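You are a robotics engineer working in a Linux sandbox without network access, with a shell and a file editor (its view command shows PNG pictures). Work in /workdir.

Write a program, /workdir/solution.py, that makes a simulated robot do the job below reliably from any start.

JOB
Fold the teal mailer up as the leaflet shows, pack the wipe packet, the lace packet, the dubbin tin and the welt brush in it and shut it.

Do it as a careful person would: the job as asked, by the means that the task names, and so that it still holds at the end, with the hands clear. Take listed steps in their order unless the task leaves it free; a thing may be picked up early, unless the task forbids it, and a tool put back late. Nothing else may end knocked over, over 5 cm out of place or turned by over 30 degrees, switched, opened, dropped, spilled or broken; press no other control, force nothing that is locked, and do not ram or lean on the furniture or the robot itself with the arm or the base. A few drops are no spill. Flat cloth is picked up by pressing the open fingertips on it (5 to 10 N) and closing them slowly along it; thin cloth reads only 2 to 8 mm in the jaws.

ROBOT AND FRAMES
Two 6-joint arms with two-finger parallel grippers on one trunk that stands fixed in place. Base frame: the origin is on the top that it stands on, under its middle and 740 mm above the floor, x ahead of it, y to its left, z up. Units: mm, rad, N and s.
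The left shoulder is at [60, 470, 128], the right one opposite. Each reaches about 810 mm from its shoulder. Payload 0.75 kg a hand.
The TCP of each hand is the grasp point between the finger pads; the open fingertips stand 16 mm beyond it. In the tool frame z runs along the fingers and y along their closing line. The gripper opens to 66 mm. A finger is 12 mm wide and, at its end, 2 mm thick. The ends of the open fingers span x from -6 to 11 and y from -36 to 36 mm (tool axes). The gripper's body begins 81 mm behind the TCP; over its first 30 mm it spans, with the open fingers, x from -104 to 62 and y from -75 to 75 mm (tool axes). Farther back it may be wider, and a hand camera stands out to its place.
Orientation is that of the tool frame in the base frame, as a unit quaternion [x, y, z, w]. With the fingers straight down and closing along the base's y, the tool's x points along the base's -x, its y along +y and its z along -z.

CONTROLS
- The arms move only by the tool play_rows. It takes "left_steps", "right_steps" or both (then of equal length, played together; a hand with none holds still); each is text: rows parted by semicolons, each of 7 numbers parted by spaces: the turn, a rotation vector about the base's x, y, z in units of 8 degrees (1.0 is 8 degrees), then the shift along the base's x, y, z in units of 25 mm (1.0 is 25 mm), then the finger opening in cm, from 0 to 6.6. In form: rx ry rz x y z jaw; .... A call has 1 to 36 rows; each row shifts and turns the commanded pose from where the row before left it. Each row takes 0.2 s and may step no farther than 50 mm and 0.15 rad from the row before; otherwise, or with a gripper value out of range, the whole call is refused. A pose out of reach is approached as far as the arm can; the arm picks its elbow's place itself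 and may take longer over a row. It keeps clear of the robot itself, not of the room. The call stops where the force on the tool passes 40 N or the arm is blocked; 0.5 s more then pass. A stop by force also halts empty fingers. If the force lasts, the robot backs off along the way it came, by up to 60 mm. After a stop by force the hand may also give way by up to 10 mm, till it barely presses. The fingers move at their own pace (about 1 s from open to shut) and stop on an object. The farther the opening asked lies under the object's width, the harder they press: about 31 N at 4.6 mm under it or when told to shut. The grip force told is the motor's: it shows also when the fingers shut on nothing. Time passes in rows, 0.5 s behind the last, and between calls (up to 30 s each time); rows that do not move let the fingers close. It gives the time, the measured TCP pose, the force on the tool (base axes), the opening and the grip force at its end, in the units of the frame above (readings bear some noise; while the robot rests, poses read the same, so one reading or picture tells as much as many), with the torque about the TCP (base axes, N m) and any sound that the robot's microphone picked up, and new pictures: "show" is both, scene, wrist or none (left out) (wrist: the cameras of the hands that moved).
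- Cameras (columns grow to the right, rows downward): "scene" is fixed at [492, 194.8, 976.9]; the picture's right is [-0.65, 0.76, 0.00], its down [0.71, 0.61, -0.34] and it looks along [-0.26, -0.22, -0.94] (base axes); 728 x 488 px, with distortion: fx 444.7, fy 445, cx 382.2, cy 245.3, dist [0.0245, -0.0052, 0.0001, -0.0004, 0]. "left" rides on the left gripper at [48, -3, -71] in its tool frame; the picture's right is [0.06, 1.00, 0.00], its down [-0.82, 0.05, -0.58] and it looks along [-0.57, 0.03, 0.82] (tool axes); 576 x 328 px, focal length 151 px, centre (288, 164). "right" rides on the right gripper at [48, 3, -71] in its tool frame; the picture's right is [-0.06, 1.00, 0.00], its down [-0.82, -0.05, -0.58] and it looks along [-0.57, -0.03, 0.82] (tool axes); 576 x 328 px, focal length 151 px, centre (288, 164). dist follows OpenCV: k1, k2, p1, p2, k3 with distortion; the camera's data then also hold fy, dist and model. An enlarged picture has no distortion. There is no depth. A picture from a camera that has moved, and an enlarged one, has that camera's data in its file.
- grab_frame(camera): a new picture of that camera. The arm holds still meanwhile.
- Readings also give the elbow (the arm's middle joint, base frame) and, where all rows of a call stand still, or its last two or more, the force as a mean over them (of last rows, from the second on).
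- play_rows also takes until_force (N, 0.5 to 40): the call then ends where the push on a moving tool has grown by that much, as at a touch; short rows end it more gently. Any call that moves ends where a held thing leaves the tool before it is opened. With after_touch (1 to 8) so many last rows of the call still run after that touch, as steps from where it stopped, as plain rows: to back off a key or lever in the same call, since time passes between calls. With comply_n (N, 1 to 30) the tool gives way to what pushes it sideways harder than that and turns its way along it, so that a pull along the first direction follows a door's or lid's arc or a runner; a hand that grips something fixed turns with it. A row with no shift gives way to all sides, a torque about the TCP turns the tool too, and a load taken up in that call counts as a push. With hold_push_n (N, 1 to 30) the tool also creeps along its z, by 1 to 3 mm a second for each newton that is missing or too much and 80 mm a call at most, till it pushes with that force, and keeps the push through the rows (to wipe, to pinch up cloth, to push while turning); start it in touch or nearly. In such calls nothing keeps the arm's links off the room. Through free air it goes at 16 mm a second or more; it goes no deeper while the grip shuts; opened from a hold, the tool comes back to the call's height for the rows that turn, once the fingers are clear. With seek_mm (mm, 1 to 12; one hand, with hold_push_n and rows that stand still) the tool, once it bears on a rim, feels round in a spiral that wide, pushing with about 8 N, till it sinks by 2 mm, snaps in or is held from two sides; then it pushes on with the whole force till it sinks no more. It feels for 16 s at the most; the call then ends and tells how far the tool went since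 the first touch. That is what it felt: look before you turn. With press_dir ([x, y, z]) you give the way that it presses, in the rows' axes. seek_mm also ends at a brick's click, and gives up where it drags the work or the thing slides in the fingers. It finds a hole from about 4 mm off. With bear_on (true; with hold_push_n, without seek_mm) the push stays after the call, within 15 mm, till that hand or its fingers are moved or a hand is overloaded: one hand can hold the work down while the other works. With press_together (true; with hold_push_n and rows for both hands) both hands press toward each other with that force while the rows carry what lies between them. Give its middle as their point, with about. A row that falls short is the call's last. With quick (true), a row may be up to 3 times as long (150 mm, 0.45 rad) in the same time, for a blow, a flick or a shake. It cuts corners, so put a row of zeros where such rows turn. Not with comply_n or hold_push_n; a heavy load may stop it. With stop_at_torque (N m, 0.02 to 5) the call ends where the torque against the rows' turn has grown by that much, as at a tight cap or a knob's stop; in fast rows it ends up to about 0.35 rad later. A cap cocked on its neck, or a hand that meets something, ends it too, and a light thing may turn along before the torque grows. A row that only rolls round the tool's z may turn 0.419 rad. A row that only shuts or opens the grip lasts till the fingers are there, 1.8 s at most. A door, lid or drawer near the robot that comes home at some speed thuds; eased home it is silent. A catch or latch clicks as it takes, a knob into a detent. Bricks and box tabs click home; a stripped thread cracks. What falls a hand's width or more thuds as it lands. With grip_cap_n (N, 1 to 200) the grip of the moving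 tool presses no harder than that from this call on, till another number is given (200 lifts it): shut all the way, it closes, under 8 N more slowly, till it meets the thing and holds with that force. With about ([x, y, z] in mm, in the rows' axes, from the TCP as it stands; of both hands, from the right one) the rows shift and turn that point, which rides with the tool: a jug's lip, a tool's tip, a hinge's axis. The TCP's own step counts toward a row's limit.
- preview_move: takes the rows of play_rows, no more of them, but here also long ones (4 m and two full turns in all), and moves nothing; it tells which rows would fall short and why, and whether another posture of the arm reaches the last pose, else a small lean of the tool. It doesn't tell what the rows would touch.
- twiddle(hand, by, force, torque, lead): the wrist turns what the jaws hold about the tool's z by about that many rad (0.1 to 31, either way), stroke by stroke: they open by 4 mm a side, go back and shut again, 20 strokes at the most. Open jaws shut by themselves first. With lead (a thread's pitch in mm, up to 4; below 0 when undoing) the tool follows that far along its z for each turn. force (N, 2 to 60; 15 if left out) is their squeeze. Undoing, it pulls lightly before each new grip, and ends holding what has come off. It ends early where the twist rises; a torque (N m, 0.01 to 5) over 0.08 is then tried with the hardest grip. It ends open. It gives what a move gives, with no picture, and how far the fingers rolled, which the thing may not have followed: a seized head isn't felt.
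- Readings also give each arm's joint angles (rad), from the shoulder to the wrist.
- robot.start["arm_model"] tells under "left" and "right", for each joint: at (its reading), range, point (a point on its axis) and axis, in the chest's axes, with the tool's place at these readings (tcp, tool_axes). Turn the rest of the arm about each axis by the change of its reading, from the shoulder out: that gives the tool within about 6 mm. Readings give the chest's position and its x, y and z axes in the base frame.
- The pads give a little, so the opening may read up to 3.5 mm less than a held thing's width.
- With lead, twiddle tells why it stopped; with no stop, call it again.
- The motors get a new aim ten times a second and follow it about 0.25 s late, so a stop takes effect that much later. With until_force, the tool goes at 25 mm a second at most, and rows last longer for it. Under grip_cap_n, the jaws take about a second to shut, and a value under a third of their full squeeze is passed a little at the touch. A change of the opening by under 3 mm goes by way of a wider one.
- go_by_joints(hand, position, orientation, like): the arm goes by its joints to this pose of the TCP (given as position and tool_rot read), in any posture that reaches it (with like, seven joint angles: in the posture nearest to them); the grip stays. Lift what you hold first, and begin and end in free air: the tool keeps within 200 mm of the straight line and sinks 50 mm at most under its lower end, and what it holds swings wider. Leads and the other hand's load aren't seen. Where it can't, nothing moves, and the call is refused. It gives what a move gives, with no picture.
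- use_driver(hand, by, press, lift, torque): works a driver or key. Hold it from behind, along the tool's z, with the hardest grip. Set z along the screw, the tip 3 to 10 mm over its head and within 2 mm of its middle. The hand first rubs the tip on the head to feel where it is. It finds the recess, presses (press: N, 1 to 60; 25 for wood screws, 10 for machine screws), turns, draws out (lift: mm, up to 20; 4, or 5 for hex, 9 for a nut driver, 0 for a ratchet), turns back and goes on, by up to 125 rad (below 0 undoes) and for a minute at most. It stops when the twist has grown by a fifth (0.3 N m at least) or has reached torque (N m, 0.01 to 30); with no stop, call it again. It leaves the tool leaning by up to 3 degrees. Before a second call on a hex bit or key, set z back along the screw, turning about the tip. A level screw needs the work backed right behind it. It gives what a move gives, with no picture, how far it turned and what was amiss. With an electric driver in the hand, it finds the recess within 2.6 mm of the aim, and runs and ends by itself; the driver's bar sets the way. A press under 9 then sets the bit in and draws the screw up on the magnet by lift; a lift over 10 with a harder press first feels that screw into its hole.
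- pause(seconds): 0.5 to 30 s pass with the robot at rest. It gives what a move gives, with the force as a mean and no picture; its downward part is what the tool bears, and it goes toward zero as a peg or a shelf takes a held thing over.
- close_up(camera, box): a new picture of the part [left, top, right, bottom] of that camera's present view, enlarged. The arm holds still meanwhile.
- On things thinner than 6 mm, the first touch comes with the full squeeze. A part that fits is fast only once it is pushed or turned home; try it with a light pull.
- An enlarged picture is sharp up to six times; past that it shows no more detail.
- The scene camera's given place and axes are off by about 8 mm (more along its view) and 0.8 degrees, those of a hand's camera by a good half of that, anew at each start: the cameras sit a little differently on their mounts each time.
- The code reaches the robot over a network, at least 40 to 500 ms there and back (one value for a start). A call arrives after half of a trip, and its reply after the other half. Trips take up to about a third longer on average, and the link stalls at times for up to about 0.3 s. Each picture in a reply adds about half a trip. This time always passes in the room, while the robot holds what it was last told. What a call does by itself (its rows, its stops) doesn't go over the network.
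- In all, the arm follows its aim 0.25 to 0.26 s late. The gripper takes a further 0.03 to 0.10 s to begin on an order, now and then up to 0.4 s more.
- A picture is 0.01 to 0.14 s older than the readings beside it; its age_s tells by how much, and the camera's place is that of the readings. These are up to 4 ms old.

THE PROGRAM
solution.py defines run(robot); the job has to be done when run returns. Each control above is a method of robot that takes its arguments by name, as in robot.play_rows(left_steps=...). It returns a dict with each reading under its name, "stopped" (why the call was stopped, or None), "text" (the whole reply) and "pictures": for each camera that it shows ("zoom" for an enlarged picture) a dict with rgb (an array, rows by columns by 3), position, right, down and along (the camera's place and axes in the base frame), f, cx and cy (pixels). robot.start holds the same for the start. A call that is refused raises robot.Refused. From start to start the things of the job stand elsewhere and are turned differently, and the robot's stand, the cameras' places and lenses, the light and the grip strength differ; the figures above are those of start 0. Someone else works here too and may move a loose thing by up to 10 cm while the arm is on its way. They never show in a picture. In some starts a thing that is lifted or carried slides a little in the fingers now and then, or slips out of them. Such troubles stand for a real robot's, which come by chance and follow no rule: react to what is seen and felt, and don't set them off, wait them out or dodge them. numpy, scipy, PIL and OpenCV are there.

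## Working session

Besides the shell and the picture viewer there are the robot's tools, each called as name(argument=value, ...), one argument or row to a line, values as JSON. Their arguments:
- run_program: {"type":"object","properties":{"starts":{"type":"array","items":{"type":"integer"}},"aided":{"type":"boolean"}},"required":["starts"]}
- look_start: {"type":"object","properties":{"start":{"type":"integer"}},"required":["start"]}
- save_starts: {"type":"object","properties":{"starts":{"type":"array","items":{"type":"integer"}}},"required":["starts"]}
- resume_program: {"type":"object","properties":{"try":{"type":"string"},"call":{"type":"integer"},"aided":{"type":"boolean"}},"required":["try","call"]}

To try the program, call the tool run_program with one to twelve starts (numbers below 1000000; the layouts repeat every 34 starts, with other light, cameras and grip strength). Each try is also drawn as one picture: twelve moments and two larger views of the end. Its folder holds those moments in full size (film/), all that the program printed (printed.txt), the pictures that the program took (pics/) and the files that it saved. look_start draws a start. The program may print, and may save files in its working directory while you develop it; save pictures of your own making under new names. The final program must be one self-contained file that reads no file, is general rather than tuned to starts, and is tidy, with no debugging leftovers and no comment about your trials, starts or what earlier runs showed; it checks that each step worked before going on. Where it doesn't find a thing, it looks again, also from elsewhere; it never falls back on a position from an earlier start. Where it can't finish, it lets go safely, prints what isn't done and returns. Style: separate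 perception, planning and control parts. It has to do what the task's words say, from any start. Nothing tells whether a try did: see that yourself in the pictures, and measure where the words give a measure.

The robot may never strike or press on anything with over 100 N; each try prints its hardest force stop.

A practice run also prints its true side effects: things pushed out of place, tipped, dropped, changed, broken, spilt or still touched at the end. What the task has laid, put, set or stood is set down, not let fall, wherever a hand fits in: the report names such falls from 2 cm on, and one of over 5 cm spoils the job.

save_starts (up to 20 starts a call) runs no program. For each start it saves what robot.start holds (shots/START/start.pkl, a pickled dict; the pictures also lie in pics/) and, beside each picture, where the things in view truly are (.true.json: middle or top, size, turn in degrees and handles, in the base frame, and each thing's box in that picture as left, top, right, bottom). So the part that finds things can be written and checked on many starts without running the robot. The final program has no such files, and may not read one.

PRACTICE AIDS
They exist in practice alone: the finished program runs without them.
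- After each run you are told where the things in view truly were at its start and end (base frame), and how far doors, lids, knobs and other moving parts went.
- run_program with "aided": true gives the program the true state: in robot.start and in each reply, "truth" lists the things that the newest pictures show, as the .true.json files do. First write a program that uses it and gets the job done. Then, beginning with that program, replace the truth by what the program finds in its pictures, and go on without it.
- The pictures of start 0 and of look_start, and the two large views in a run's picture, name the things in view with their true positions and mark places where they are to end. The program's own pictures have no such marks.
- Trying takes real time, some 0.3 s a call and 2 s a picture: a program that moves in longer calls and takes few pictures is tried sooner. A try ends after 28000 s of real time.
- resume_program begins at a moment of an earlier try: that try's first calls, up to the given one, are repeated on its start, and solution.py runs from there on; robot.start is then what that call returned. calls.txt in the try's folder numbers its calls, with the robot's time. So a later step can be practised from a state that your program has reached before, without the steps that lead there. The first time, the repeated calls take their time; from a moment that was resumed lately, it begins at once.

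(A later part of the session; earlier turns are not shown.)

View /workdir/runs/076_start1045/film.png

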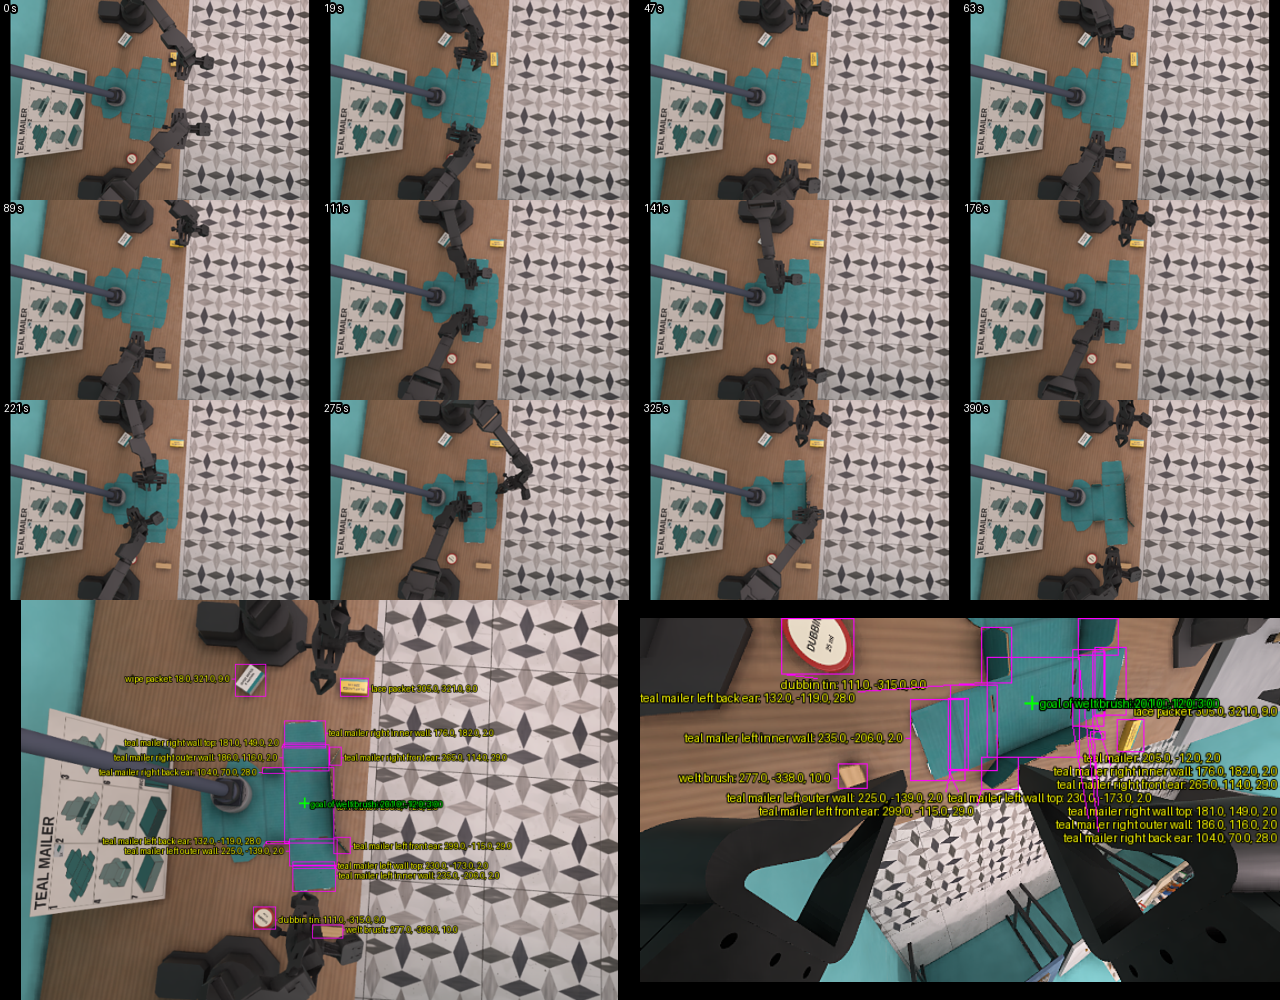

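```bash
cd /workdir && cat src/5_control.py
```

```text
# ======================================================================================
# Control: the arms' kinematics, and moving their soft joints
# ======================================================================================

UPPER_ARM, FOREARM, WRIST, ELBOW_BEND = 305.85, 300.0, 199.7, 1.3748
FLANGE = np.array([[0, 0, 1.0], [0, 1, 0], [-1, 0, 0]])
LOWEST = np.array([-3.03, -1.79, 0.06, -3.03, -1.81, -3.03])
HIGHEST = np.array([3.03, 1.2, 3.08, 3.03, 2.18, 3.03])
EASY = np.array([0.9, 0.3, 1.2, 0, 1.6, 0])  # of an arm's postures, the one nearest to this is taken
STIFFNESS = np.array([45, 265, 227, 25, 70, 10.0])  # N m a rad
PLAY = np.array([3.5, 10.5, 8.5, 4, 4.5, 3]) / 1000  # how far friction holds each joint back
ELBOW_ROOM = 548  # how far to either side an elbow may go: a wall can stand right beside the arm
TIP = np.array([0, 0, 16.0])  # the fingertips in the tool frame
# How far off the joints' zeros, the arm's foot and the camera's mount may be.
ERROR_SIGMA = np.r_[0.008, 0.01, 0.01, [0.03] * 3, [2] * 3, [0.01] * 3, 4, 4, 5, [0.008] * 3]


def shoulder(side):
    return np.array([60, 470 * side, 128.0])


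def chain(side, q):
    """The tool's pose, and a point on each joint's axis with its direction."""
    waist = turn(UP, -side * q[0])
    elbow = shoulder(side) + waist @ turn(EY, q[1] - ELBOW_BEND) @ EX * UPPER_ARM
    forearm = waist @ turn(EY, q[1] + q[2] - np.pi / 2)
    wrist = elbow + forearm[:, 0] * FOREARM
    rolled = forearm @ turn(EX, -side * q[3])
    bent = rolled @ turn(EY, q[4])
    R = bent @ turn(EX, -side * q[5]) @ FLANGE
    points = np.array([shoulder(side), shoulder(side), elbow, wrist, wrist, wrist])
    axes = np.array([-side * UP, waist[:, 1], waist[:, 1], -side * forearm[:, 0], rolled[:, 1], -side * bent[:, 0]])
    return pose(wrist + R[:, 2] * WRIST, R), points, axes


def solve_joints(side, T, near):
    """The joint angles nearest to `near` that give the tool pose T, or None where it is too far."""
    wrist = T[:3, 3] - T[:3, 2] * WRIST - shoulder(side)
    span = np.linalg.norm(wrist)
    if span > UPPER_ARM + FOREARM - 0.5:
        return None
    heading, rise = np.arctan2(wrist[1], wrist[0]), np.arctan2(wrist[2], np.hypot(*wrist[:2]))
    upper = rise + np.arccos((UPPER_ARM**2 + span**2 - FOREARM**2) / (2 * UPPER_ARM * span))
    lower = rise - np.arccos((FOREARM**2 + span**2 - UPPER_ARM**2) / (2 * FOREARM * span))
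    W = (turn(UP, heading) @ turn(EY, -lower)).T @ T[:3, :3] @ FLANGE.T
    postures = []
    for s in (1, -1):
        roll, twirl = np.arctan2(s * W[1, 0], -s * W[2, 0]), np.arctan2(s * W[0, 1], s * W[0, 2])
        bend = s * np.arccos(np.clip(W[0, 0], -1, 1))
        q = np.array([-side * heading, ELBOW_BEND - upper, np.pi / 2 - ELBOW_BEND + upper - lower, -side * roll, bend, -side * twirl])
        q[[3, 5]] += 2 * np.pi * np.round((near - q)[[3, 5]] / (2 * np.pi))
        postures.append(q)
    return min(postures, key=lambda q: np.abs(q - near) @ [1, 1, 1, 1, 3, 1])


def tool_at(tip, z, y, finger=0.0):
    """The tool pose that puts the point `finger` mm along y from between the fingertips at `tip`."""
    R = frame(z, y)
    return pose(np.asarray(tip, float) - R @ (TIP + finger * EY), R)


@dataclass
class Way:
    """One goal of a hand; what is None stays as it is."""

    pose: np.ndarray = None
    jaw: float = None
    push: np.ndarray = (0, 0, 0)  # the force that the hand is to exert there
    finger: float = 0.0  # where along the tool's y that force acts
    speed: float = None
    swing: bool = False  # straight through the joints' angles, not through space
    rows: int = 0  # the least number of rows; if given, the jaws go gradually too


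class Arm:
    """One arm: its readings, its calibration, and what it has been told."""

    def __init__(self, side, reply):
        self.side, self.name = side, HAND[side]
        self.errors = np.zeros(len(ERROR_SIGMA))
        self.read(reply)
        self.rest_here()
        self.jaw = min(self.width, 66)
        self.mount = inverse(self.reading) @ told_pose(reply["pictures"][self.name])

    def read(self, reply):
        self.reading = pose(reply[self.name + "_position"], Rotation.from_quat(reply[self.name + "_tool_rot"]).as_matrix())
        self.q = np.delete(np.array(reply[self.name + "_joint angles"], float), 2)
        finer = solve_joints(self.side, self.reading, self.q)
        if finer is not None and np.abs(finer - self.q).max() < 0.02:
            self.q = finer
        self.width = reply[self.name + "_gripper_width"]

    def rest_here(self):
        """Take the measured pose for the commanded one, as the robot does after a stop."""
        self.command, self.goal = self.reading, self.true()
        self.aim = self.loaded = self.q
        self.lead, self.trim, self.push = np.zeros(6), np.zeros(6), np.zeros(4)
        self.adrift = True  # rows then count from a pose that is only roughly known

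    def foot(self, errors):
        origin = pose(shoulder(self.side) * [1, 1, 0])
        return origin @ twist(errors[6:12]) @ inverse(origin)

    def true(self, q=None, errors=None):
        """Where the tool truly is at these joint readings."""
        errors = self.errors if errors is None else errors
        return self.foot(errors) @ chain(self.side, (self.q if q is None else q) + errors[:6])[0]

    def camera(self, q=None, errors=None):
        errors = self.errors if errors is None else errors
        return self.true(q, errors) @ self.mount @ twist(errors[12:])

    def tip(self):
        return put(self.true(), TIP)

    def lag(self):
        return put(self.goal, TIP) - self.tip()

    def miss(self):
        tips = TIP + np.outer([0.5, -0.5], EY) * self.jaw
        return np.linalg.norm(put(self.true(), tips) - put(self.goal, tips), axis=1).max()

    def posture(self, T, near=EASY):
        """The joint readings at which the tool truly has the pose T, or None."""
        q = solve_joints(self.side, inverse(self.foot(self.errors)) @ T, near)
        if q is not None:
            q = q - self.errors[:6]
            elbow = shoulder(self.side)[1] * self.side - UPPER_ARM * np.cos(q[1] - ELBOW_BEND) * np.sin(q[0])
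            if (q > LOWEST).all() and (q < HIGHEST).all() and elbow < ELBOW_ROOM:
                return q
        return None

    def reach(self, T, near=EASY):
        q = self.posture(T, near)
        if q is None:
            raise Trouble(f"the {self.name} hand cannot reach {np.round(T[:3, 3])}")
        return q

    def path(self, start, q0, end, swing):
        """The joint angles as a function of the fraction of the way."""
        if swing:
            q1 = self.reach(end)
            return lambda t: q0 + (q1 - q0) * t
        guides = [q0]
        for t in np.arange(1, 9) / 8:
            guides.append(self.reach(blend(start, end, t), guides[-1]))
        return lambda t: self.reach(blend(start, end, t), guides[round(t * 8)])

    def command_for(self, q, push, jaw):
        """Command the pose at which the soft joints stand at q against gravity, friction and the push.

        Returns the step from the previous command, in the units of a row.
        """
        T, points, axes = chain(self.side, q)
        loaded = q + np.cross(axes, put(T, TIP + push[3] * EY) - points) @ push[:3] / 1000 / STIFFNESS

        def leverage(arm):
            return -np.cross(axes, arm)[:, 2]

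        sag = (leverage(points[3] - points) * [0, 22, 27, 0, 0, 0] + leverage(points[2] - points) * [0, 28, 0, 0, 0, 0]) / 1e6
        sag += leverage(T[:3, 2]) * [0, 3, 4, 9, 2, 0] / 1e3
        self.lead = np.clip(self.lead + (loaded - self.loaded) / 0.0015, -1, 1)
        before, self.command = self.command, chain(self.side, loaded - sag + self.trim + self.lead * PLAY)[0]
        self.aim, self.loaded, self.push, self.jaw, self.goal = q, loaded, push, jaw, self.true(q)
        spin = rotvec(self.command[:3, :3] @ before[:3, :3].T)
        return np.r_[np.degrees(spin) / 8, (self.command[:3, 3] - before[:3, 3]) / 25]


class Rig:
    """Both arms and the cameras."""

    def __init__(self, robot):
        self.robot = robot
        self.arm = {side: Arm(side, robot.start) for side in SIDES}
        self.lens = {name: View(picture) for name, picture in robot.start["pictures"].items()}
        self.scene_correction = np.eye(4)
        self.clicks = 0

    def take(self, reply):
        for arm in self.arm.values():
            arm.read(reply)
        self.clicks += str(reply.get("heard", "")).count("click")
        return reply

    def wait(self, seconds):
        self.take(self.robot.pause(seconds=seconds))

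    def view(self, side=None, points=None):
        """A picture by a hand's camera, or by the scene camera; if points are given, enlarged to just hold them."""
        name = HAND.get(side, "scene")
        lens = self.lens[name]
        camera = self.arm[side].camera() if side else self.scene_correction @ lens.pose
        if points is None:
            picture = self.robot.grab_frame(camera=name)["pictures"][name]
        else:
            pixels = np.clip(lens.project(points, camera)[0], 0, lens.size)
            half = max(np.ptp(pixels, axis=0) / lens.size) / 2
            half = np.clip(half, 0.1, 0.48) * lens.size
            middle = np.clip((pixels.min(0) + pixels.max(0)) / 2, half, lens.size - half)
            box = [int(v) for v in np.r_[middle - half, middle + half]]
            picture = self.robot.close_up(camera=name, box=box)["pictures"]["zoom"]
        correction = camera @ inverse(self.arm[side].reading @ self.arm[side].mount) if side else self.scene_correction
        return View(picture, correction, lens.table)

    def anchor(self, side, command, like):
        """Give an arm its commanded pose outright, which it reaches by its joints; tells whether it got there."""
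        position, orientation = command[:3, 3].tolist(), Rotation.from_matrix(command[:3, :3]).as_quat().tolist()
        try:
            reply = self.robot.go_by_joints(hand=HAND[side], position=position, orientation=orientation, like=np.insert(like, 2, 0).tolist())
        except self.robot.Refused as refusal:
            self.give_up(str(refusal))
        return not self.take(reply)["stopped"]

    def take_up(self, commands, moving):
        """Restore the commanded poses of both arms, which any stop wipes out; a hand that holds the work goes first."""
        for _ in range(4):
            if all(self.anchor(side, commands[side], self.arm[side].q) for side in sorted(SIDES, key=lambda side: side in moving)):
                return
        self.give_up("the arms keep being stopped")

    def give_up(self, why):
        for arm in self.arm.values():
            arm.rest_here()
        raise Trouble(why)

    def jump(self, side, q):
        """Send an arm to these joint angles, even through its wrist's stretched posture."""
        arm = self.arm[side]
        arm.trim = np.zeros(6)
        arm.command_for(q, np.zeros(4), arm.jaw)
        if not self.anchor(side, arm.command, q):
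            self.give_up(f"the {arm.name} arm was stopped on its way")
        arm.adrift = False

    def move(self, ways, speed=150, spin=0.65, hold=0, **options):
        """Lead each hand through its list of ways, the lists in step; `hold` rows of rest follow."""
        for side, (first, *_) in ways.items():
            if first.swing:
                arm = self.arm[side]
                q = arm.reach(first.pose)
                if arm.adrift or q[4] * arm.aim[4] < 0.1:
                    self.jump(side, q)
        last = {side: (self.arm[side].goal, self.arm[side].aim, self.arm[side].push, self.arm[side].jaw) for side in ways}
        rows = {side: [] for side in ways}
        for i in range(max(map(len, ways.values()))):
            legs, count = {}, 1
            for side, sequence in ways.items():
                way, arm = sequence[min(i, len(sequence) - 1)], self.arm[side]
                start, q0, push0, jaw0 = last[side]
                end, jaw = start if way.pose is None else way.pose, jaw0 if way.jaw is None else way.jaw
                path, push = arm.path(start, q0, end, way.swing), np.r_[way.push, way.finger]
                if way.swing:
                    arm.trim = arm.trim * 0.4
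                poses = [chain(side, path(t))[0] for t in np.linspace(0, 1, 9)]
                steps = [inverse(a) @ b for a, b in zip(poses, poses[1:])]
                seconds = 8 * max(max(np.linalg.norm(s[:3, 3]) / (way.speed or speed), np.linalg.norm(rotvec(s[:3, :3])) / spin) for s in steps)
                count = max(count, way.rows, int(np.ceil(seconds / 0.2 - 1e-6)))
                legs[side] = (path, push0, push, jaw0 if way.rows else jaw, jaw)
                last[side] = (end, path(1), push, jaw)
            for side, (path, push0, push, jaw0, jaw) in legs.items():
                rows[side] += [(path(t), push0 + (push - push0) * t, jaw0 + (jaw - jaw0) * t) for t in np.arange(1, count + 1) / count]
        self.play({side: r + r[-1:] * hold for side, r in rows.items()}, **options)

    def play(self, rows, **options):
        """Play rows of (joint angles, push, jaw opening); raises Trouble if the robot stops short."""
        commands = [{side: arm.command for side, arm in self.arm.items()}]
        text = {side: [] for side in rows}
        for row in zip(*rows.values()):
            steps = {side: self.arm[side].command_for(*goal) for side, goal in zip(rows, row)}
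            parts = 1 + int(max(max(np.linalg.norm(s[:3]) / 1.05, np.linalg.norm(s[3:]) / 1.95) for s in steps.values()))
            for side, step in steps.items():
                jaw = np.clip(self.arm[side].jaw / 10, 0, 6.6)
                text[side] += [" ".join(f"{v:.4f}" for v in (*step / parts, jaw))] * parts
            before = commands[-1]
            commands += [{side: blend(before[side], arm.command, (i + 1) / parts) for side, arm in self.arm.items()} for i in range(parts)]
        done = 0
        while done < len(commands) - 1:
            call = {HAND[side] + "_steps": ";".join(lines[done:done + 36]) for side, lines in text.items()}
            reply = self.take(self.robot.play_rows(**call, **options, show="none"))
            lost = re.search(r"row (\d+) \((\w+) hand\): the held thing left", reply["stopped"] or "")
            short = [str(reply[key]) for key in reply if "out of reach" in key]
            if lost and any(arm.name == lost[2] and arm.jaw > 0 for arm in self.arm.values()):
                done += int(lost[1])  # card has only slid along fingers that were not meant to hold it
                self.take_up(commands[done], rows)
            elif reply["stopped"] or short:
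                self.give_up(reply["stopped"] or short[0])
            else:
                done += 36

    def settle(self, sides, within=0.7):
        """In free air: work the joints through their friction until the fingertips stand where they should."""
        for _ in range(4):
            off = [self.arm[side] for side in sides if self.arm[side].miss() > within]
            if not off:
                return
            for arm in off:
                error = arm.aim - arm.q
                far, along = np.abs(error) > 0.0007, arm.lead * np.sign(error) > 0.9
                arm.trim = arm.trim + np.clip(error, -0.015, 0.015) * far * np.where(along, 1, 0.3)
                arm.lead = np.where(far, np.sign(error), arm.lead)
            self.play({arm.side: [(arm.aim, arm.push, arm.jaw)] for arm in off})

    def follow(self, side, ways, within=3.0, tries=3, down=None):
        """Lead the fingertips through the ways against a load that is learnt from how far they trail.

        Only the arm's soft directions need that: round its waist, and upright unless `down` fixes that push.
        """
        arm = self.arm[side]
        for way in ways:
            for _ in range(tries):
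                radial = (arm.tip() - shoulder(side)) * [1, 1, 0]
                sideways = np.cross(UP, unit(radial))
                give = radial @ radial / 1000 / STIFFNESS[0]  # mm a newton
                across = np.clip(arm.push[:3] @ sideways + arm.lag() @ sideways / give, -9, 9)
                upward = np.clip(arm.push[2] + 0.7 * arm.lag()[2], -12, 12) if down is None else -down
                self.move({side: [replace(way, push=across * sideways + upward * UP, rows=2)]})
                if np.hypot(arm.lag() @ sideways, arm.lag()[2] * (down is None)) < within:
                    break
```

```bash
cd /workdir && cat src/6_planning.py
```

```text
# ======================================================================================
# Planning: where the hands go
#
# Ways are written in the mailer's frame for the left hand; placed() mirrors them for the right.
# A crease springs back to about 0.57 * (its largest angle - 12 degrees), so all are bent too far.
# ======================================================================================

FOLDING_PLACE = planar(220, 0, 0)  # both hands reach all panels
RAISING_PLACE = planar(336, 0, -0.04)  # the lid, which lay under the robot's mast, rises clear of it
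ROLLING_PLACE = planar(230, 0, 0)
SHUTTING_PLACE = planar(172, 0, 0)  # the wrists can bend far enough to pinch the wings
OFF_LID = -0.2 * EX  # added to the fingers' direction, it leans a hand away from the open lid


def at(tip, z, y, jaw=0.0, finger=0, close=None, **more):
    """The way that puts the fingertips at `tip`, or with finger = +-1 one of them; the jaws may then `close` further."""
    offset = finger * (jaw / 2 + 1)
    return Way(tool_at(tip, z, np.asarray(y, float), offset), jaw if close is None else close, finger=offset, **more)


def placed(way, side, place):
    mirror = np.diag([1.0, side, 1, 1])
    T = None if way.pose is None else place @ mirror @ way.pose @ mirror
    return replace(way, pose=T, push=(place @ mirror)[:3, :3] @ way.push, finger=way.finger * side)


def tipped(way, pivot, axis, angle):
    """The way that tips the held mailer by `angle` degrees about a line on the table."""
    return Way(pose(3 * UP) @ hinged(pivot, axis, np.radians(angle)) @ way.pose)


def slant(heading, dip):
    """Tool z and y for fingers that dip below the level: inward from the side at heading 0, from the front at 90."""
    level = np.array([-sind(heading), -cosd(heading), 0])
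    return level * cosd(dip) - UP * sind(dip), -level * sind(dip) - UP * cosd(dip)


def vantage(place, side):
    """Clear of the mailer at that place, which the hand's camera sees from there."""
    return placed(at((np.clip(place[0, 3] + 20, 200, 360), 250, 190), (-0.1, -0.45, -1), EY, 66, swing=True), side, np.eye(4))


def outlook(x, y):
    """High over a place on the table, for both hands."""
    return {side: [placed(at((x, y, 200), -UP, EY, 66, swing=True), side, np.eye(4))] for side in SIDES}


def calibration_ways(place):
    """Varied poses from which each hand's camera sees the flat blank."""
    middle = pose([np.clip(place[0, 3], 220, 300), place[1, 3] / 2, 110])
    for x, y, forward, inward, roll in (
        (0, 150, 0, 0.3, -40), (50, 150, -0.7, 0.3, 0), (-60, 130, -0.3, 0.6, -100), (-20, 170, -0.9, 0.9, -130),
        (40, 130, 0.1, 0.2, 60), (0, 170, -0.2, 1.0, 110), (-90, 140, 0, 0.4, -10), (70, 140, 0.5, 0.3, -70),
    ):
        T = tool_at([x, y, 0], [forward, -inward, -1], EY) @ planar(0, 0, np.radians(roll))
        yield {side: placed(Way(T, 66, swing=True), side, middle) for side in SIDES}


def pinning(X, Y, lean, force, y=-EX, jaw=50):
    """Set both fingertips on the flat card and press it to the table."""

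    def above(height, **more):
        return at((X, Y, height), (*lean, -1), y, jaw, **more)

    return [above(110, swing=True), above(15), above(5, speed=25), above(5, push=-force * UP, rows=3)]


def nip_back_ear(angle, height=0, force=0, shut=False, **more):
    """One fingertip on the back ear's crease, the other at its edge, tilted about the first by `angle`."""
    span = 61.4
    width = span - (3 + angle / 20 if angle else 0)
    along, into = EY * cosd(angle - 2.15) + UP * sind(angle - 2.15), EY * sind(angle - 2.15) - UP * cosd(angle - 2.15)
    close = 46 if shut else 66 if angle else span
    return at((-86, EAR - 4.5 + (span - width) / 2, CARD + height), into, along, width, -1, close, push=-force * UP, **more)


def behind_back_ear(angle, radius, force=0, **more):
    point, normal = outside("back ear+", {"back ear+": angle}, -86, EAR + radius)
    return at(point + 2 * normal, *slant(25, np.interp(angle, [60, 160], [45, 75])), 38, 1, push=-force * normal, **more)


def back_ear_sweep(rest):
    """The approach to an ear that stands at the angle `rest`, and the way on: under its edge, over to flat, and back."""
    under = max(9, rest - 14)
    approach = [behind_back_ear(under + 36, 110, swing=True), behind_back_ear(under, 66)]
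    over = [behind_back_ear(under + 2, 46, speed=30)]
    over += [behind_back_ear(a, np.interp(a, [20, 60], [46, 42]), 1.5) for a in np.linspace(under + 9, 172, 12)]
    flat = behind_back_ear(172, 42, 10, rows=2)
    back = [behind_back_ear(*p, speed=80) for p in ((168, 42, 1), (145, 44, 0.5), (120, 52), (105, 66), (100, 100))]
    return approach, over + [flat, flat] + back


def on_back_ear(back, lean, jaw, height=40, **more):
    """Jaws round the folded back ear, `height` from its crease, the fingers leaning forward by `lean` degrees."""
    point, normal = outside("back ear+", {"back": back, "back ear+": 93}, BACK - 32, EAR + height)
    return at(point - normal * CARD / 2, (sind(lean), 0, -cosd(lean)), EY, jaw, **more)


def raising_back_wall(back, jaw=0, height=40, **more):
    """The pinched back ear as a lever: pushed round the crease while the floor is pinned, and then straight down."""
    round_crease = np.array([sind(back + 51), 0, cosd(back + 51)]) * np.interp(back, [0, 12, 60], [0, 6, 4.5])
    push = (round_crease if back <= 62 else np.array([1.5, 0, -8])) * (jaw == 0)
    return on_back_ear(back, 55 - 0.93 * back, jaw, height, push=push, **more)


def behind_front_wall(angle, radius, force=0, jaw=38, **more):
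    point, normal = outside("front", {"front": angle}, FRONT + radius, 45)
    return at(point + normal, *slant(55, np.interp(angle, [60, 160], [42, 48])), jaw, 1, push=-force * normal, **more)


def front_wall_start():
    """Bend the front wall, whose edge lies between the open jaws, just enough for it to stay up a little."""
    up = [behind_front_wall(a, 49, 3.5, 66) for a in (20, 32, 44, 56)]
    return up + [behind_front_wall(*p, jaw=66) for p in ((40, 50, 1), (24, 56), (20, 80), (35, 110))]


def front_wall_sweep(rest):
    """The approach to the wall that stands at the angle `rest`, the way over to nearly flat, and the way back."""
    under = max(8, rest - 14)
    approach = [behind_front_wall(under + 32, 110, swing=True), behind_front_wall(under, 70)]
    over = [behind_front_wall(under + 1, 50, speed=30)]
    for a in np.linspace(under + 12, 168, 16):
        over.append(behind_front_wall(a, np.interp(a, [20, 50], [50, 46]), np.interp(a, [135, 150], [3.5, 6])))
    back = [behind_front_wall(*p, speed=60) for p in ((165, 46, 3), (140, 46, 2), (115, 50, 1), (98, 58), (90, 75), (85, 95))]
    return approach, over, back


def on_front_wall(angle, radius, jaw, Y=22, **more):
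    """Jaws round the raised front wall, their tips `radius` from its crease."""
    tip = (FRONT + radius * cosd(angle), Y + 0.35 * (radius - 42), CARD / 2 + radius * sind(angle))
    return at(tip, (-cosd(angle), -0.35, -sind(angle)), -EX, jaw, **more)


def front_ear_sweep(front):
    def behind(angle, force=0, lift=0, **more):
        point, normal = outside("front ear+", {"front": front, "front ear+": angle}, FRONT + 38, EAR + 44)
        return at(point + 6 * normal + lift * UP, -UP - 0.2 * normal, -EX, push=-force * normal, **more)

    over = [behind(a, 1.2, speed=60) for a in np.linspace(-45, 178, 12)]
    flat = behind(178, 3.5, rows=2)
    back = [behind(a, 1.2 * max(0, a - 90) / 90, speed=80) for a in np.linspace(170, 80, 7)]
    return [behind(-65, lift=60, swing=True), behind(-65)] + over + [flat, flat] + back + [behind(80, lift=60)]


def behind_side(outer, top, inner, radius, force=0, dip=44, **more):
    """Shut fingers against the inner wall, `radius` from its crease."""
    point, normal = outside("inner+", {"outer+": outer, "top+": top, "inner+": inner}, 8, INNER + radius)
    z, y = slant(12, dip)
    return at(point + 4 * normal, z, np.cross(z, y), push=-force * normal, **more)


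def side_sweep():
    """Stand the side up, then push near its top, which so creases before the inner wall's crease does."""
    return [behind_side(*p) for p in (
        (15, 2, 2, 45, 1.5, 41), (28, 3, 3, 45, 1.5, 35), (42, 3, 3, 44, 1.5, 29), (56, 4, 4, 38, 1.5, 25),
        (70, 4, 4, 28, 1.5, 22), (82, 4, 4, 26, 1.5, 22), (88, 6, 4, 26, 3, 24), (89, 15, 9, 26, 4.5, 30),
        (89, 30, 10, 26, 4.5, 38), (89, 45, 10, 26, 4.5, 46), (89, 60, 10, 26, 4.5, 54), (89, 75, 10, 26, 4.5, 62),
        (89, 90, 10, 26, 4.5, 68), (89, 90, 10, 26, 4.5, 68), (86, 84, 10, 28, 0, 68), (78, 75, 10, 32, 0, 65),
        (62, 60, 6, 40, 0, 55), (52, 52, 4, 55, 0, 50), (42, 42, 2, 90, 0, 50),
    )]


def rolling_side():
    """Open fingers, one on the outer wall and one on the inner, that roll the side in and end astride it."""

    def inner_wall(outer, top, inner):
        point, normal = outside("inner+", {"outer+": outer, "top+": top, "inner+": inner}, 0, INNER + 44)
        return point + 1.2 * normal, normal

    def raising(outer, top, dip, force=0, **more):
        point, normal = inner_wall(outer, top, 4)
        z, y = slant(0, dip)
        return at(point, z + OFF_LID, y, 66, -1, push=-force * normal, **more)

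    def astride(top, inner, force, **more):
        point = inner_wall(89, top, inner)[0]
        width = OUTER + 3.5 - point[1]
        drop = np.clip(point[2] - 38, 1, np.sqrt(max(68**2 - width**2, 1)))
        z, y = slant(0, np.degrees(np.arctan2(width, drop)))
        return at(point, z + OFF_LID, y, np.hypot(width, drop) - 2, -1, push=-force * UP, **more)

    ready = [Way(pose(60 * UP) @ raising(15, 45, 38).pose, 66, swing=True), raising(15, 45, 38), raising(30, 45, 31)]
    roll = [raising(outer, 47, dip, force) for outer, dip, force in ((45, 27, 0.5), (60, 27, 1), (75, 29, 1.5), (88, 35, 2))]
    roll += [astride(*p) for p in ((62, 4, 2), (76, 5, 3), (88, 8, 3.5))]
    roll += [astride(*p, rows=2) for p in ((88, 8, 3.5), (90, 20, 3.5), (90, 32, 3.5), (90, 45, 3.5), (88, 60, 2), (84, 76, 0), (80, 88, -2))]
    return ready, roll


def on_side_wall(jaw, height=30, X=0, **more):
    return at((X, EAR, height), -UP + OFF_LID, EY, jaw, **more)


def pinching(name, angles, X, Y, heading, jaw, back=0, **more):
    """Jaws round a flap at the blank's point (X, Y), come in from its side edge at `heading`, or `back` mm short of it."""
    T = fold(angles)[INDEX[name]]
    z = T[:3, :3] @ [cosd(heading), -sind(heading), 0]
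    return at(put(T, [X, Y, CARD / 2]) - back * z, z, T[:3, 2], jaw, **more)


def on_tuck(angles, tuck, jaw=0, back=0, **more):
    return pinching("tuck", dict(angles, tuck=tuck), TUCK - 24, 63, 50, jaw, back, **more)


def beside_tuck(angles):
    return pinching("tuck", angles, TUCK - 24, 97, 35, 44, swing=True)


def beside_wing(angles):
    return pinching("wing+", angles, LID - 70, WING + 66, 26, 44, swing=True)


def on_wing(angles, wing, lid, jaw=0, back=0, down=0, **more):
    angles = dict(angles, **{"wing+": wing, "lid": lid})
    return pinching("wing+", angles, LID - 76, WING + 33, 39, jaw, back, push=-down * UP, **more)


def backstop():
    """Set the fingertips on the table behind the back wall, so that the box cannot slide away."""

    def behind(*tip, **more):
        return at(tip, (0.6, -1, -1), EX, **more)

    return ([behind(-85, 125, 90, swing=True), behind(-79, 80, 30), behind(-74, 62, 17)],
            [behind(-68, 62, 9, speed=30), behind(-67, 62, 6, speed=20), behind(-67, 62, 6, push=-9 * UP, rows=3)])


def astride_tuck(angles, lid, tuck, back=0, **more):
    """One fingertip on the lid and one on the tuck flap, beyond the lid's middle."""
    angles = dict(angles, lid=lid, tuck=tuck)
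    on_lid, on_flap = (point + 1.5 * normal for point, normal in (
        outside("lid", angles, TUCK + 22, -50), outside("tuck", angles, TUCK - 30, -50)))
    across = unit(on_flap - on_lid)
    z = unit(np.cross(EY, across) - 0.4 * EY)
    return at(on_lid - back * z, z, across, min(66, np.linalg.norm(on_flap - on_lid) - 2), -1, **more)


def pressing_lid(angles, lid, force=0, height=0, dip=90, jaw=56, **more):
    """One fingertip on the lid; the other passes in front of the front wall."""
    point = outside("lid", dict(angles, lid=lid), TUCK + 22, -50)[0]
    z, y = slant(90, dip)
    return at(point + (1.5 + height) * UP, z - 0.4 * EY, y, jaw, -1, push=-force * UP, **more)


# ======================================================================================
# Planning: the things
# ======================================================================================

STACKS = (planar(-6, -30, 0), planar(-6, 30, 0))  # in the box, clear of the wings and the tuck flap
GRIP = tool_at((0, 0, 4), (-sind(15), 0, -cosd(15)), EY)  # in a thing's frame; it leans away from the open lid
HAND_OUTLINE = put(GRIP, [(x, y, -90) for x in (-22, 22) for y in (-76, 0, 76)] + [(60, 0, -85), (-110, -24, -120), (-110, 24, -120)])
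CARRY_HEIGHT, HOVER_HEIGHT = 30, 70
MAST, OPEN_LID = (60, 60), (140, 160)  # up to which x, and how far to either side, each is in the hand's way


def gap(points, polygon):
    """How far the nearest of some points lies outside a convex polygon."""
    hull = cv2.convexHull(polygon[:, :2].astype(np.float32))
    return min(-cv2.pointPolygonTest(hull, (float(x), float(y)), True) for x, y, *_ in points)


def working_areas(place):
    """Convex areas that the blank sweeps from where it lies, and in which the hands work low."""
    parts = [[(x, y, 0) for x in xs for y in (-half, half)] for xs, half in (((-61, 61), 226), ((-120, 120), 150), ((-290, -120), 139))]
    way = [blend(place, FOLDING_PLACE, t) for t in np.linspace(0, 1, 5)]
    areas = [np.r_[put(a, part), put(b, part)] for a, b in zip(way, way[1:]) for part in parts]
    areas += [np.r_[put(FOLDING_PLACE, part), put(RAISING_PLACE, part)] for part in parts]
    hands = [[(x, y, 0) for x in xs for y in (-half, half)] for xs, half in (((-35, 60), 270), ((-210, 150), 215))]
    return areas + [put(FOLDING_PLACE, part) for part in hands]


def room_around(thing, areas):
    corners = thing.outline()
    rim = np.concatenate([np.linspace(a, b, 3, endpoint=False) for a, b in zip(corners, np.roll(corners, 1, 0))])
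    return min(gap(rim, area) for area in areas)


def packing_place(thing, packed):
    """The place for a thing, in the mailer's frame, on the lower of the stacks that the packed things make."""

    def top(stack):
        outline = replace(thing, place=stack).outline(3)
        below = [other for other in packed if min(room_around(other, [outline]), gap([other.place[:3, 3]], outline)) < 0]
        return max([other.place[2, 3] + other.size[2] for other in below] + [CARD])

    stack = min(STACKS, key=top)
    return pose(top(stack) * UP) @ stack


def over(place, height, jaw=None, **more):
    return Way(pose(height * UP) @ place @ GRIP, jaw, **more)


def drawing(thing, frame, step):
    """Fingertips onto a thing's top, and the way on that slides it by `step`."""
    start, end = (pose((thing.size[2] - 3) * UP + step * share) @ frame for share in (-0.05, 1))
    press = -7 * UP
    return ([over(start, 8, 24)],
            [over(start, 0, speed=25), over(start, 0, push=press, rows=3), over(end, 0, push=press, speed=50), over(end, 0, rows=4), over(end, 30)])


@dataclass
class Space:
    """Where one hand can go with a thing. A frame is that of the thing as the hand holds it, or would."""

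    arm: Arm
    others: list  # the outlines of what else lies on the table
    obstacle: tuple

    def polar(self, frame):
        """A frame's distance and bearing from the arm's foot, and how far it is turned from that bearing."""
        x, y = frame[:2, 3] - shoulder(self.arm.side)[:2]
        bearing = np.arctan2(y, x)
        return np.array([np.hypot(x, y), bearing, yaw_of(planar(0, 0, -bearing) @ frame)])

    def framed(self, distance, bearing, turned):
        return planar(*shoulder(self.arm.side)[:2], bearing) @ planar(distance, 0, turned)

    def clearance(self, frame):
        """How far the hand keeps from the arm's foot, from the obstacle, and from what may stand beside or behind the arms."""
        distance, _, turned = self.polar(frame)
        x, y = put(frame, HAND_OUTLINE)[:, :2].T
        from_foot = distance - np.interp(abs(turned), [0, 0.5, 1, np.pi], [126, 153, 177, 265])
        from_obstacle = np.maximum(x - self.obstacle[0], abs(y) - self.obstacle[1]).min()
        return min(from_foot, from_obstacle, 585 - abs(y).max(), x.min() + 110)

    def reaches(self, frame, margin=0):
        postures = (self.arm.posture(over(frame, height).pose) for height in (0, HOVER_HEIGHT))
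        return self.clearance(frame) > margin and all(q is not None and q[4] > 0.3 for q in postures)

    def room(self, thing):
        return min([room_around(thing, [outline]) for outline in self.others] + [100])

    def grips(self, thing):
        """The frames in which the hand could take a thing where it lies, the best first."""

        def merit(frame):
            fingers = put(frame, [[x, y, 0] for x in (-8, 12) for y in (-42, 42)])
            room = min([gap(fingers, outline) for outline in self.others] + [12])
            return 0.3 * room + 0.05 * min(self.clearance(frame), 25) - abs(self.polar(frame)[2] - 0.5 * self.arm.side)

        return sorted(filter(self.reaches, thing.frames()), key=merit, reverse=True)

    def draw(self, thing):
        """For a thing that cannot be taken where it lies: the frame in which to press on it, and the step to slide it by."""

        def merit(step):
            moved = replace(thing, place=pose(step) @ thing.place)
            beyond_edge = max(0, moved.outline()[:, 0].max() - max(335, thing.outline()[:, 0].max()))
            return min(max(map(self.clearance, moved.frames())), 20) + 0.5 * min(self.room(moved), 25) - 3 * beyond_edge

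        steps = [length * turn(UP, heading) @ EX for length in (45, 70) for heading in np.radians(np.arange(0, 360, 20))]
        frames = replace(thing, round=True).frames()
        for step in sorted(steps, key=merit, reverse=True):
            frame = max(frames, key=lambda frame: min(self.clearance(frame), self.clearance(pose(step) @ frame)))
            if self.reaches(frame) and self.reaches(pose(step) @ frame):
                return frame, step
        raise Trouble(f"the {thing.name} is out of reach")

    def carrying(self, start, goal):
        """The way round the arm's foot from one frame to another, low over the table."""
        side, first, last = self.arm.side, self.polar(start), self.polar(goal)
        detours = [(d, -side * bearing, side * turned) for d in (150, 175, 210, 250) for bearing in (1.7, 1.45, 1.2, 0.9) for turned in (0, 0.4, 0.9, 1.5)]
        routes = [np.r_[np.linspace(first, via, 5)[1:], np.linspace(via, last, 5)[1:]] for via in [(first + last) / 2] + detours]

        def merit(route):
            length = np.abs(np.diff(np.r_[[first], route], axis=0)).sum(0) @ [1, 200, 100]
            return min(min(self.clearance(self.framed(*point)) for point in route), 8) - 0.01 * length

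        return [over(self.framed(*point), CARRY_HEIGHT) for point in max(routes, key=merit)]

    def parking_place(self, thing, areas):
        """The nearest place out of the areas at which the hand can set a thing down, and take it again beside the open lid."""
        side, later = self.arm.side, replace(self, obstacle=OPEN_LID)
        spots = [planar(x, side * y, yaw) for x in range(0, 301, 20) for y in range(220, 501, 20) for yaw in np.radians([0, -45 * side, 45 * side])]
        for place in sorted(spots, key=lambda place: np.linalg.norm(place[:2, 3] - thing.place[:2, 3])):
            parked = replace(thing, place=place)
            if later.clearance(place) > 12 and room_around(parked, areas) > 25 and self.room(parked) > 35 and self.reaches(place):
                return place
        raise Trouble(f"there is no room to put the {thing.name} aside")
```

```bash
cd /workdir && sed -n 1,290p src/8_steps.py
```

```text
# ======================================================================================
# The job's steps
#
# Each step looks first, does what is missing, and raises Trouble unless it then sees its result.
# ======================================================================================


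def anywhere(name, low, high, step):
    return [{name: angle} for angle in np.arange(low, high + 0.1, step)]


def side_shapes(side):
    """How a side may stand: flat, more or less creased, or rolled in."""
    shapes = [(outer, min(bend, 50), max(bend - 50, 0)) for outer, bend in product(range(0, 81, 10), range(0, 121, 12))]
    return [{name + SIGN[side]: angle for name, angle in zip(("outer", "top", "inner"), shape)} for shape in shapes + [(90, 81, 99)]]


def tuck_shapes():
    """How the tuck flap may stand on the open lid."""
    return [{"lid": lid, "tuck": tuck} for lid, tuck in product(np.arange(-3, 5, 1.5), range(0, 91, 3))]


def lid_shapes():
    """How the lid may stand once its flaps are creased: sprung open, or with its tuck flap behind the front wall."""
    return [{"lid": lid, "tuck": 57 if lid < 76 else 179 - lid} for lid in range(29, 102, 3)]


class Job:
    def __init__(self, robot):
        self.rig = Rig(robot)
        self.lookout = Lookout(self.rig)
        self.mailer, self.look = self.lookout.mailer, self.lookout.look
        self.loose, self.packed = things_to_pack(), []  # the packed things' places are in the mailer's frame

    def angle(self, name, side=None):
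        return self.mailer.angles[name + SIGN.get(side, "")]

    # ---- moves that many steps share

    def go(self, sides, ways, settle=False, **options):
        """Move one hand or both along ways in the mailer's frame; `ways` may be a function of the side."""
        sides = np.atleast_1d(sides).tolist()
        plan = {side: ways(side) if callable(ways) else ways for side in sides}
        self.rig.move({side: [placed(way, side, self.mailer.place) for way in plan[side]] for side in sides}, **options)
        if settle:
            self.rig.settle(sides)

    def shifted(self, side, step, **more):
        """The way to a step from the hand's present goal."""
        here = placed(Way(inverse(self.mailer.place) @ self.rig.arm[side].goal), side, np.eye(4))
        return Way(pose(step) @ here.pose, **more)

    def rise(self, sides, height):
        """Lift the fingertips straight up to a height, or as far as the arms can."""
        ways = {}
        for side in np.atleast_1d(sides).tolist():
            arm = self.rig.arm[side]
            for lift in np.arange(height - put(arm.goal, TIP)[2], 3, -15)[::-1]:
                if arm.posture(pose(lift * UP) @ arm.goal, arm.aim) is not None:
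                    ways[side] = [Way(pose(lift * UP) @ arm.goal)]
        if ways:
            self.rig.move(ways)

    def away(self, sides=SIDES):
        self.rise(sides, 120)
        self.rig.move({side: [vantage(self.mailer.place, side)] for side in np.atleast_1d(sides).tolist()}, speed=200)

    def grasp(self, side, ways, least, most):
        """Go through the ways with open jaws, shut them, and check by their width that they hold something."""
        self.go(side, ways, settle=True)
        self.go(side, [Way(jaw=0)], hold=3, grip_cap_n=200)
        expect(least < self.rig.arm[side].width < most, f"the {HAND[side]} hand closed to {self.rig.arm[side].width} mm")

    def let_go(self, side, jaw):
        self.go(side, [Way(rows=2), Way(jaw=jaw)], hold=3)
        self.go(side, [self.shifted(side, 60 * UP)])

    def take_front_wall(self, side, Y=22):
        self.grasp(side, [on_front_wall(self.angle("front"), 95, 40, Y, swing=True), on_front_wall(self.angle("front"), 42, 40, Y)], 0.3, 6)

    def take_side_wall(self, side, X=0):
        self.grasp(side, [on_side_wall(36, 105, X, swing=True), on_side_wall(36, 30, X)], 5, 13)

    # ---- after trouble

    def lower_load(self, side):
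        arm = self.rig.arm[side]
        if arm.jaw == 0 and arm.width > 20:
            self.go(side, [self.shifted(side, UP * (4 - arm.tip()[2]))], until_force=8)

    def release(self, side):
        arm = self.rig.arm[side]
        self.go(side, [Way(rows=2), Way(jaw=max(arm.jaw, arm.width + 14))], hold=3)

    def back_out(self, side):
        self.rig.move({side: [Way(self.rig.arm[side].goal @ pose(-45 * UP))]}, speed=60, grip_cap_n=200)

    def retreat(self):
        for side, move in product(SIDES, (self.lower_load, self.release, self.back_out, self.away)):
            try:
                move(side)
            except Trouble as trouble:
                print(f"while backing off: {trouble}")

    # ---- getting ready

    def survey(self):
        self.lookout.find_blank()
        self.lookout.calibrate()
        self.lookout.calibrate_scene()

    def clear_space(self):
        self.lookout.find_things(self.loose)
        areas = working_areas(self.mailer.place)
        for thing in self.loose:
            if room_around(thing, areas) < 10:
                space, frame = self.pick_up(thing)
                place = space.parking_place(replace(thing, place=frame), areas)
                self.rig.move({space.arm.side: space.carrying(frame, place)})
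                self.set_down(thing, space.arm.side, place)

    def slide(self, goal):
        """Slide the blank under both hands' fingertips; they slip on it, so each stroke is made longer than the way left."""
        press = pinning(0, 110, (0.25, 0), 8, EY)
        for stretch in (1, 1.4, 1.4, 1.4, 1.4, 1.4):
            start = self.mailer.place
            self.go(SIDES, press)
            self.mailer.place = blend(start, goal, stretch)
            self.go(SIDES, [press[-1], replace(press[-2], rows=8)], speed=50, spin=0.25, hold=2)
            self.away()
            self.mailer.place = blend(start, goal, 0.65 * stretch)
            self.look()
            if is_near(self.mailer.place, goal, 9, 3):
                return

    def drag(self, goal):
        """Slide the mailer by its left side wall or, until that stands, by its front wall."""
        side = LEFT if self.is_rolled(LEFT) else RIGHT
        (self.take_side_wall if side == LEFT else self.take_front_wall)(side)
        self.rig.move({side: [Way(goal @ inverse(self.mailer.place) @ self.rig.arm[side].goal)]}, speed=70)
        self.mailer.place = goal
        self.rig.settle([side])
        self.let_go(side, 30)
        self.away(side)
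        self.look()

    def bring(self, goal, distance=9, degrees=3):
        """Bring the mailer to a place, unless it lies that near to it."""
        if not is_near(self.mailer.place, goal, distance, degrees):
            (self.drag if self.angle("front") > 60 else self.slide)(goal)
            expect(is_near(self.mailer.place, goal, 12, 5), "the mailer did not get to its place")

    def centre_blank(self):
        self.away()
        self.look()
        self.bring(FOLDING_PLACE)

    # ---- folding

    def fold_back_ear(self, side):
        doubt = anywhere("back ear" + SIGN[side], 0, 112, 7)
        self.look(doubt)
        self.bring(FOLDING_PLACE, 25, 9)
        if self.angle("back ear", side) < 14:
            self.go(side, [nip_back_ear(0, 100, swing=True), nip_back_ear(0, 12), nip_back_ear(0, 5, speed=25)], settle=True)
            self.go(side, [nip_back_ear(0, speed=15), nip_back_ear(0, force=18, rows=2)])
            self.go(side, [nip_back_ear(0, 0, 18, True)], hold=2, grip_cap_n=9)
            self.go(side, [nip_back_ear(angle, 0, 20, True) for angle in (12.5, 25, 37.5, 50)], spin=0.4)
            self.go(side, [nip_back_ear(50, 1, 0, True, rows=2), nip_back_ear(50, 3), nip_back_ear(50, 4)], hold=4)
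            self.go(side, [nip_back_ear(50, 12), nip_back_ear(25, 70)], grip_cap_n=200)
            self.away(side)
            self.look(doubt)
            expect(self.angle("back ear", side) >= 14, "the ear stayed flat")
        if self.angle("back ear", side) < 80:
            self.go(-side, pinning(-25, 42, (0, -0.35), 16), hold=1)
            self.look()
            approach, sweep = back_ear_sweep(self.angle("back ear", side))
            self.go(side, approach, settle=True)
            self.go(side, sweep, speed=60)
            self.away()
            self.look(doubt)
            expect(self.angle("back ear", side) >= 80, "the ear sprang back")

    def fold_front_wall(self):
        doubts = [anywhere("front", 0, 100, 5)] + [anywhere("front ear" + sign, -60, 30, 10) for sign in SIGN.values()]
        pin = pinning(-20, 22, (0.35, -0.2), 14, EY)
        self.look(*doubts)
        self.bring(FOLDING_PLACE, 25, 9)
        if self.angle("front") < 14:
            ear = on_back_ear(0, 0, 0, 24)
            self.grasp(RIGHT, [on_back_ear(0, 0, 40, 110, swing=True), replace(ear, jaw=40)], 0.3, 6)
            self.go(RIGHT, [tipped(ear, -290 * EX, -EY, 6.5)], speed=40, settle=True)
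            self.go(LEFT, [behind_front_wall(40, 110, jaw=66, swing=True), behind_front_wall(7, 80, jaw=66)], settle=True)
            self.go(LEFT, [behind_front_wall(10, 49, jaw=66, speed=30)])
            self.go(RIGHT, [ear], speed=40)
            self.let_go(RIGHT, 30)
            self.go(RIGHT, pin, hold=1)
            self.go(LEFT, front_wall_start(), speed=40)
            self.away()
            self.look(*doubts)
            expect(self.angle("front") >= 14, "the front wall stayed flat")
        if self.angle("front") < 77:
            self.go(RIGHT, pin, hold=1)
            self.look()
            approach, over, back = front_wall_sweep(self.angle("front"))
            self.go(LEFT, approach, settle=True)
            self.go(LEFT, over, speed=40)
            for force in (12, 17, 22):
                self.go(LEFT, [behind_front_wall(172, 46, force, rows=2)], hold=2)
                if self.rig.arm[LEFT].lag()[2] > -8:
                    break
            self.go(LEFT, back)
            self.away()
            self.look(*doubts)
            expect(self.angle("front") >= 77, "the front wall sprang back")

    def fold_front_ear(self, side):
        doubt = anywhere("front ear" + SIGN[side], -60, 110, 10)
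        self.look(doubt)
        if self.angle("front ear", side) < 80:
            self.bring(FOLDING_PLACE, 25, 9)
            self.take_front_wall(-side, 40)
            self.go(-side, [Way(push=-12 * UP, rows=2)])
            self.go(side, front_ear_sweep(self.angle("front")))
            self.let_go(-side, 40)
            self.away()
            self.look(doubt)
            expect(self.angle("front ear", side) >= 80, "the ear sprang back")

    def is_creased(self, side):
        return self.angle("outer", side) > 30 and self.angle("top", side) + self.angle("inner", side) > 30

    def is_rolled(self, side):
        return self.angle("outer", side) > 84 and self.angle("top", side) + self.angle("inner", side) > 160

    def crease_side(self, side):
        """The other hand tilts the mailer for the fingers to get under the flat side, and then holds it down."""
        self.look(side_shapes(side))
        if self.is_creased(side):
            return
        self.bring(ROLLING_PLACE, 25, 9)
        if self.is_rolled(-side):
            self.take_side_wall(-side)
            holding, line = on_side_wall(0), (OUTER * EY, -EX, 7.5)
        else:
            self.take_front_wall(-side)
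            holding, line = on_front_wall(self.angle("front"), 42, 0), (-290 * EX, -EY, 8.5)
        if self.angle("outer", side) < 20:
            self.go(-side, [tipped(holding, *line)], speed=50, settle=True)
        self.go(side, [behind_side(35, 0, 0, 110, swing=True), behind_side(7.5, 0, 0, 71)], settle=True)
        self.go(side, [behind_side(8.5, 0, 0, 45, speed=40)])
        self.go(-side, [holding, replace(holding, push=-14 * UP, rows=2)], speed=40)
        self.go(side, side_sweep(), speed=50)
        self.let_go(-side, 36)
        self.away()
        self.look(side_shapes(side))
        expect(self.is_creased(side), "the side wall's top is not creased")

    def raise_back_wall(self):
        """Ends with the right hand holding the wall up by its ear."""
        self.go(LEFT, pinning(-14, 42, (-0.05, -0.05), 18, EY - EX, 40), hold=1)
        self.look(anywhere("back", 0, 60, 3))
        start = self.angle("back")
        self.grasp(RIGHT, [raising_back_wall(start, 30, 100, swing=True), raising_back_wall(start, 30)], 0.3, 6)
        self.go(RIGHT, [raising_back_wall(back) for back in (*np.linspace(start, 62, 9)[1:], 65)], speed=40, grip_cap_n=20)
        self.go(LEFT, [self.shifted(LEFT, 6 * UP, rows=2), self.shifted(LEFT, (15, 15, 40)), self.shifted(LEFT, (25, 45, 125))])
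        self.away(LEFT)
        self.go(RIGHT, [raising_back_wall(back) for back in (72, 78)], speed=40)
        self.mailer.angles["back"] = 72
        self.straighten_back_wall()

    def straighten_back_wall(self):
        arm = self.rig.arm[RIGHT]
        for _ in range(4):
            self.look(anywhere("back", 50, 100, 2))
            short = 87.5 - self.angle("back")
            if abs(short) < 1.5 and arm.push[2] < 0:
                return
            turned = hinged(put(self.mailer.place, BACK * EX), self.mailer.place[:3, 1], np.radians(short)) @ arm.true()
            self.rig.move({RIGHT: [Way(pose(arm.lag()[2] * UP) @ turned, push=(1, 0, -6), rows=2)]}, speed=30)
        expect(abs(short) < 4, "the back wall does not stand upright")

    def squeeze_side(self, side):
        """Squeeze the inner wall down beside the outer one; friction holds it back until the jaws have opened again."""
        for _ in range(8):
            self.go(side, [on_side_wall(22, 20)], speed=40, hold=2)
            self.go(side, [on_side_wall(0, 20)], hold=4)
            if self.rig.arm[side].width < 10.5:
                return
        raise Trouble("the inner wall did not come down")
```

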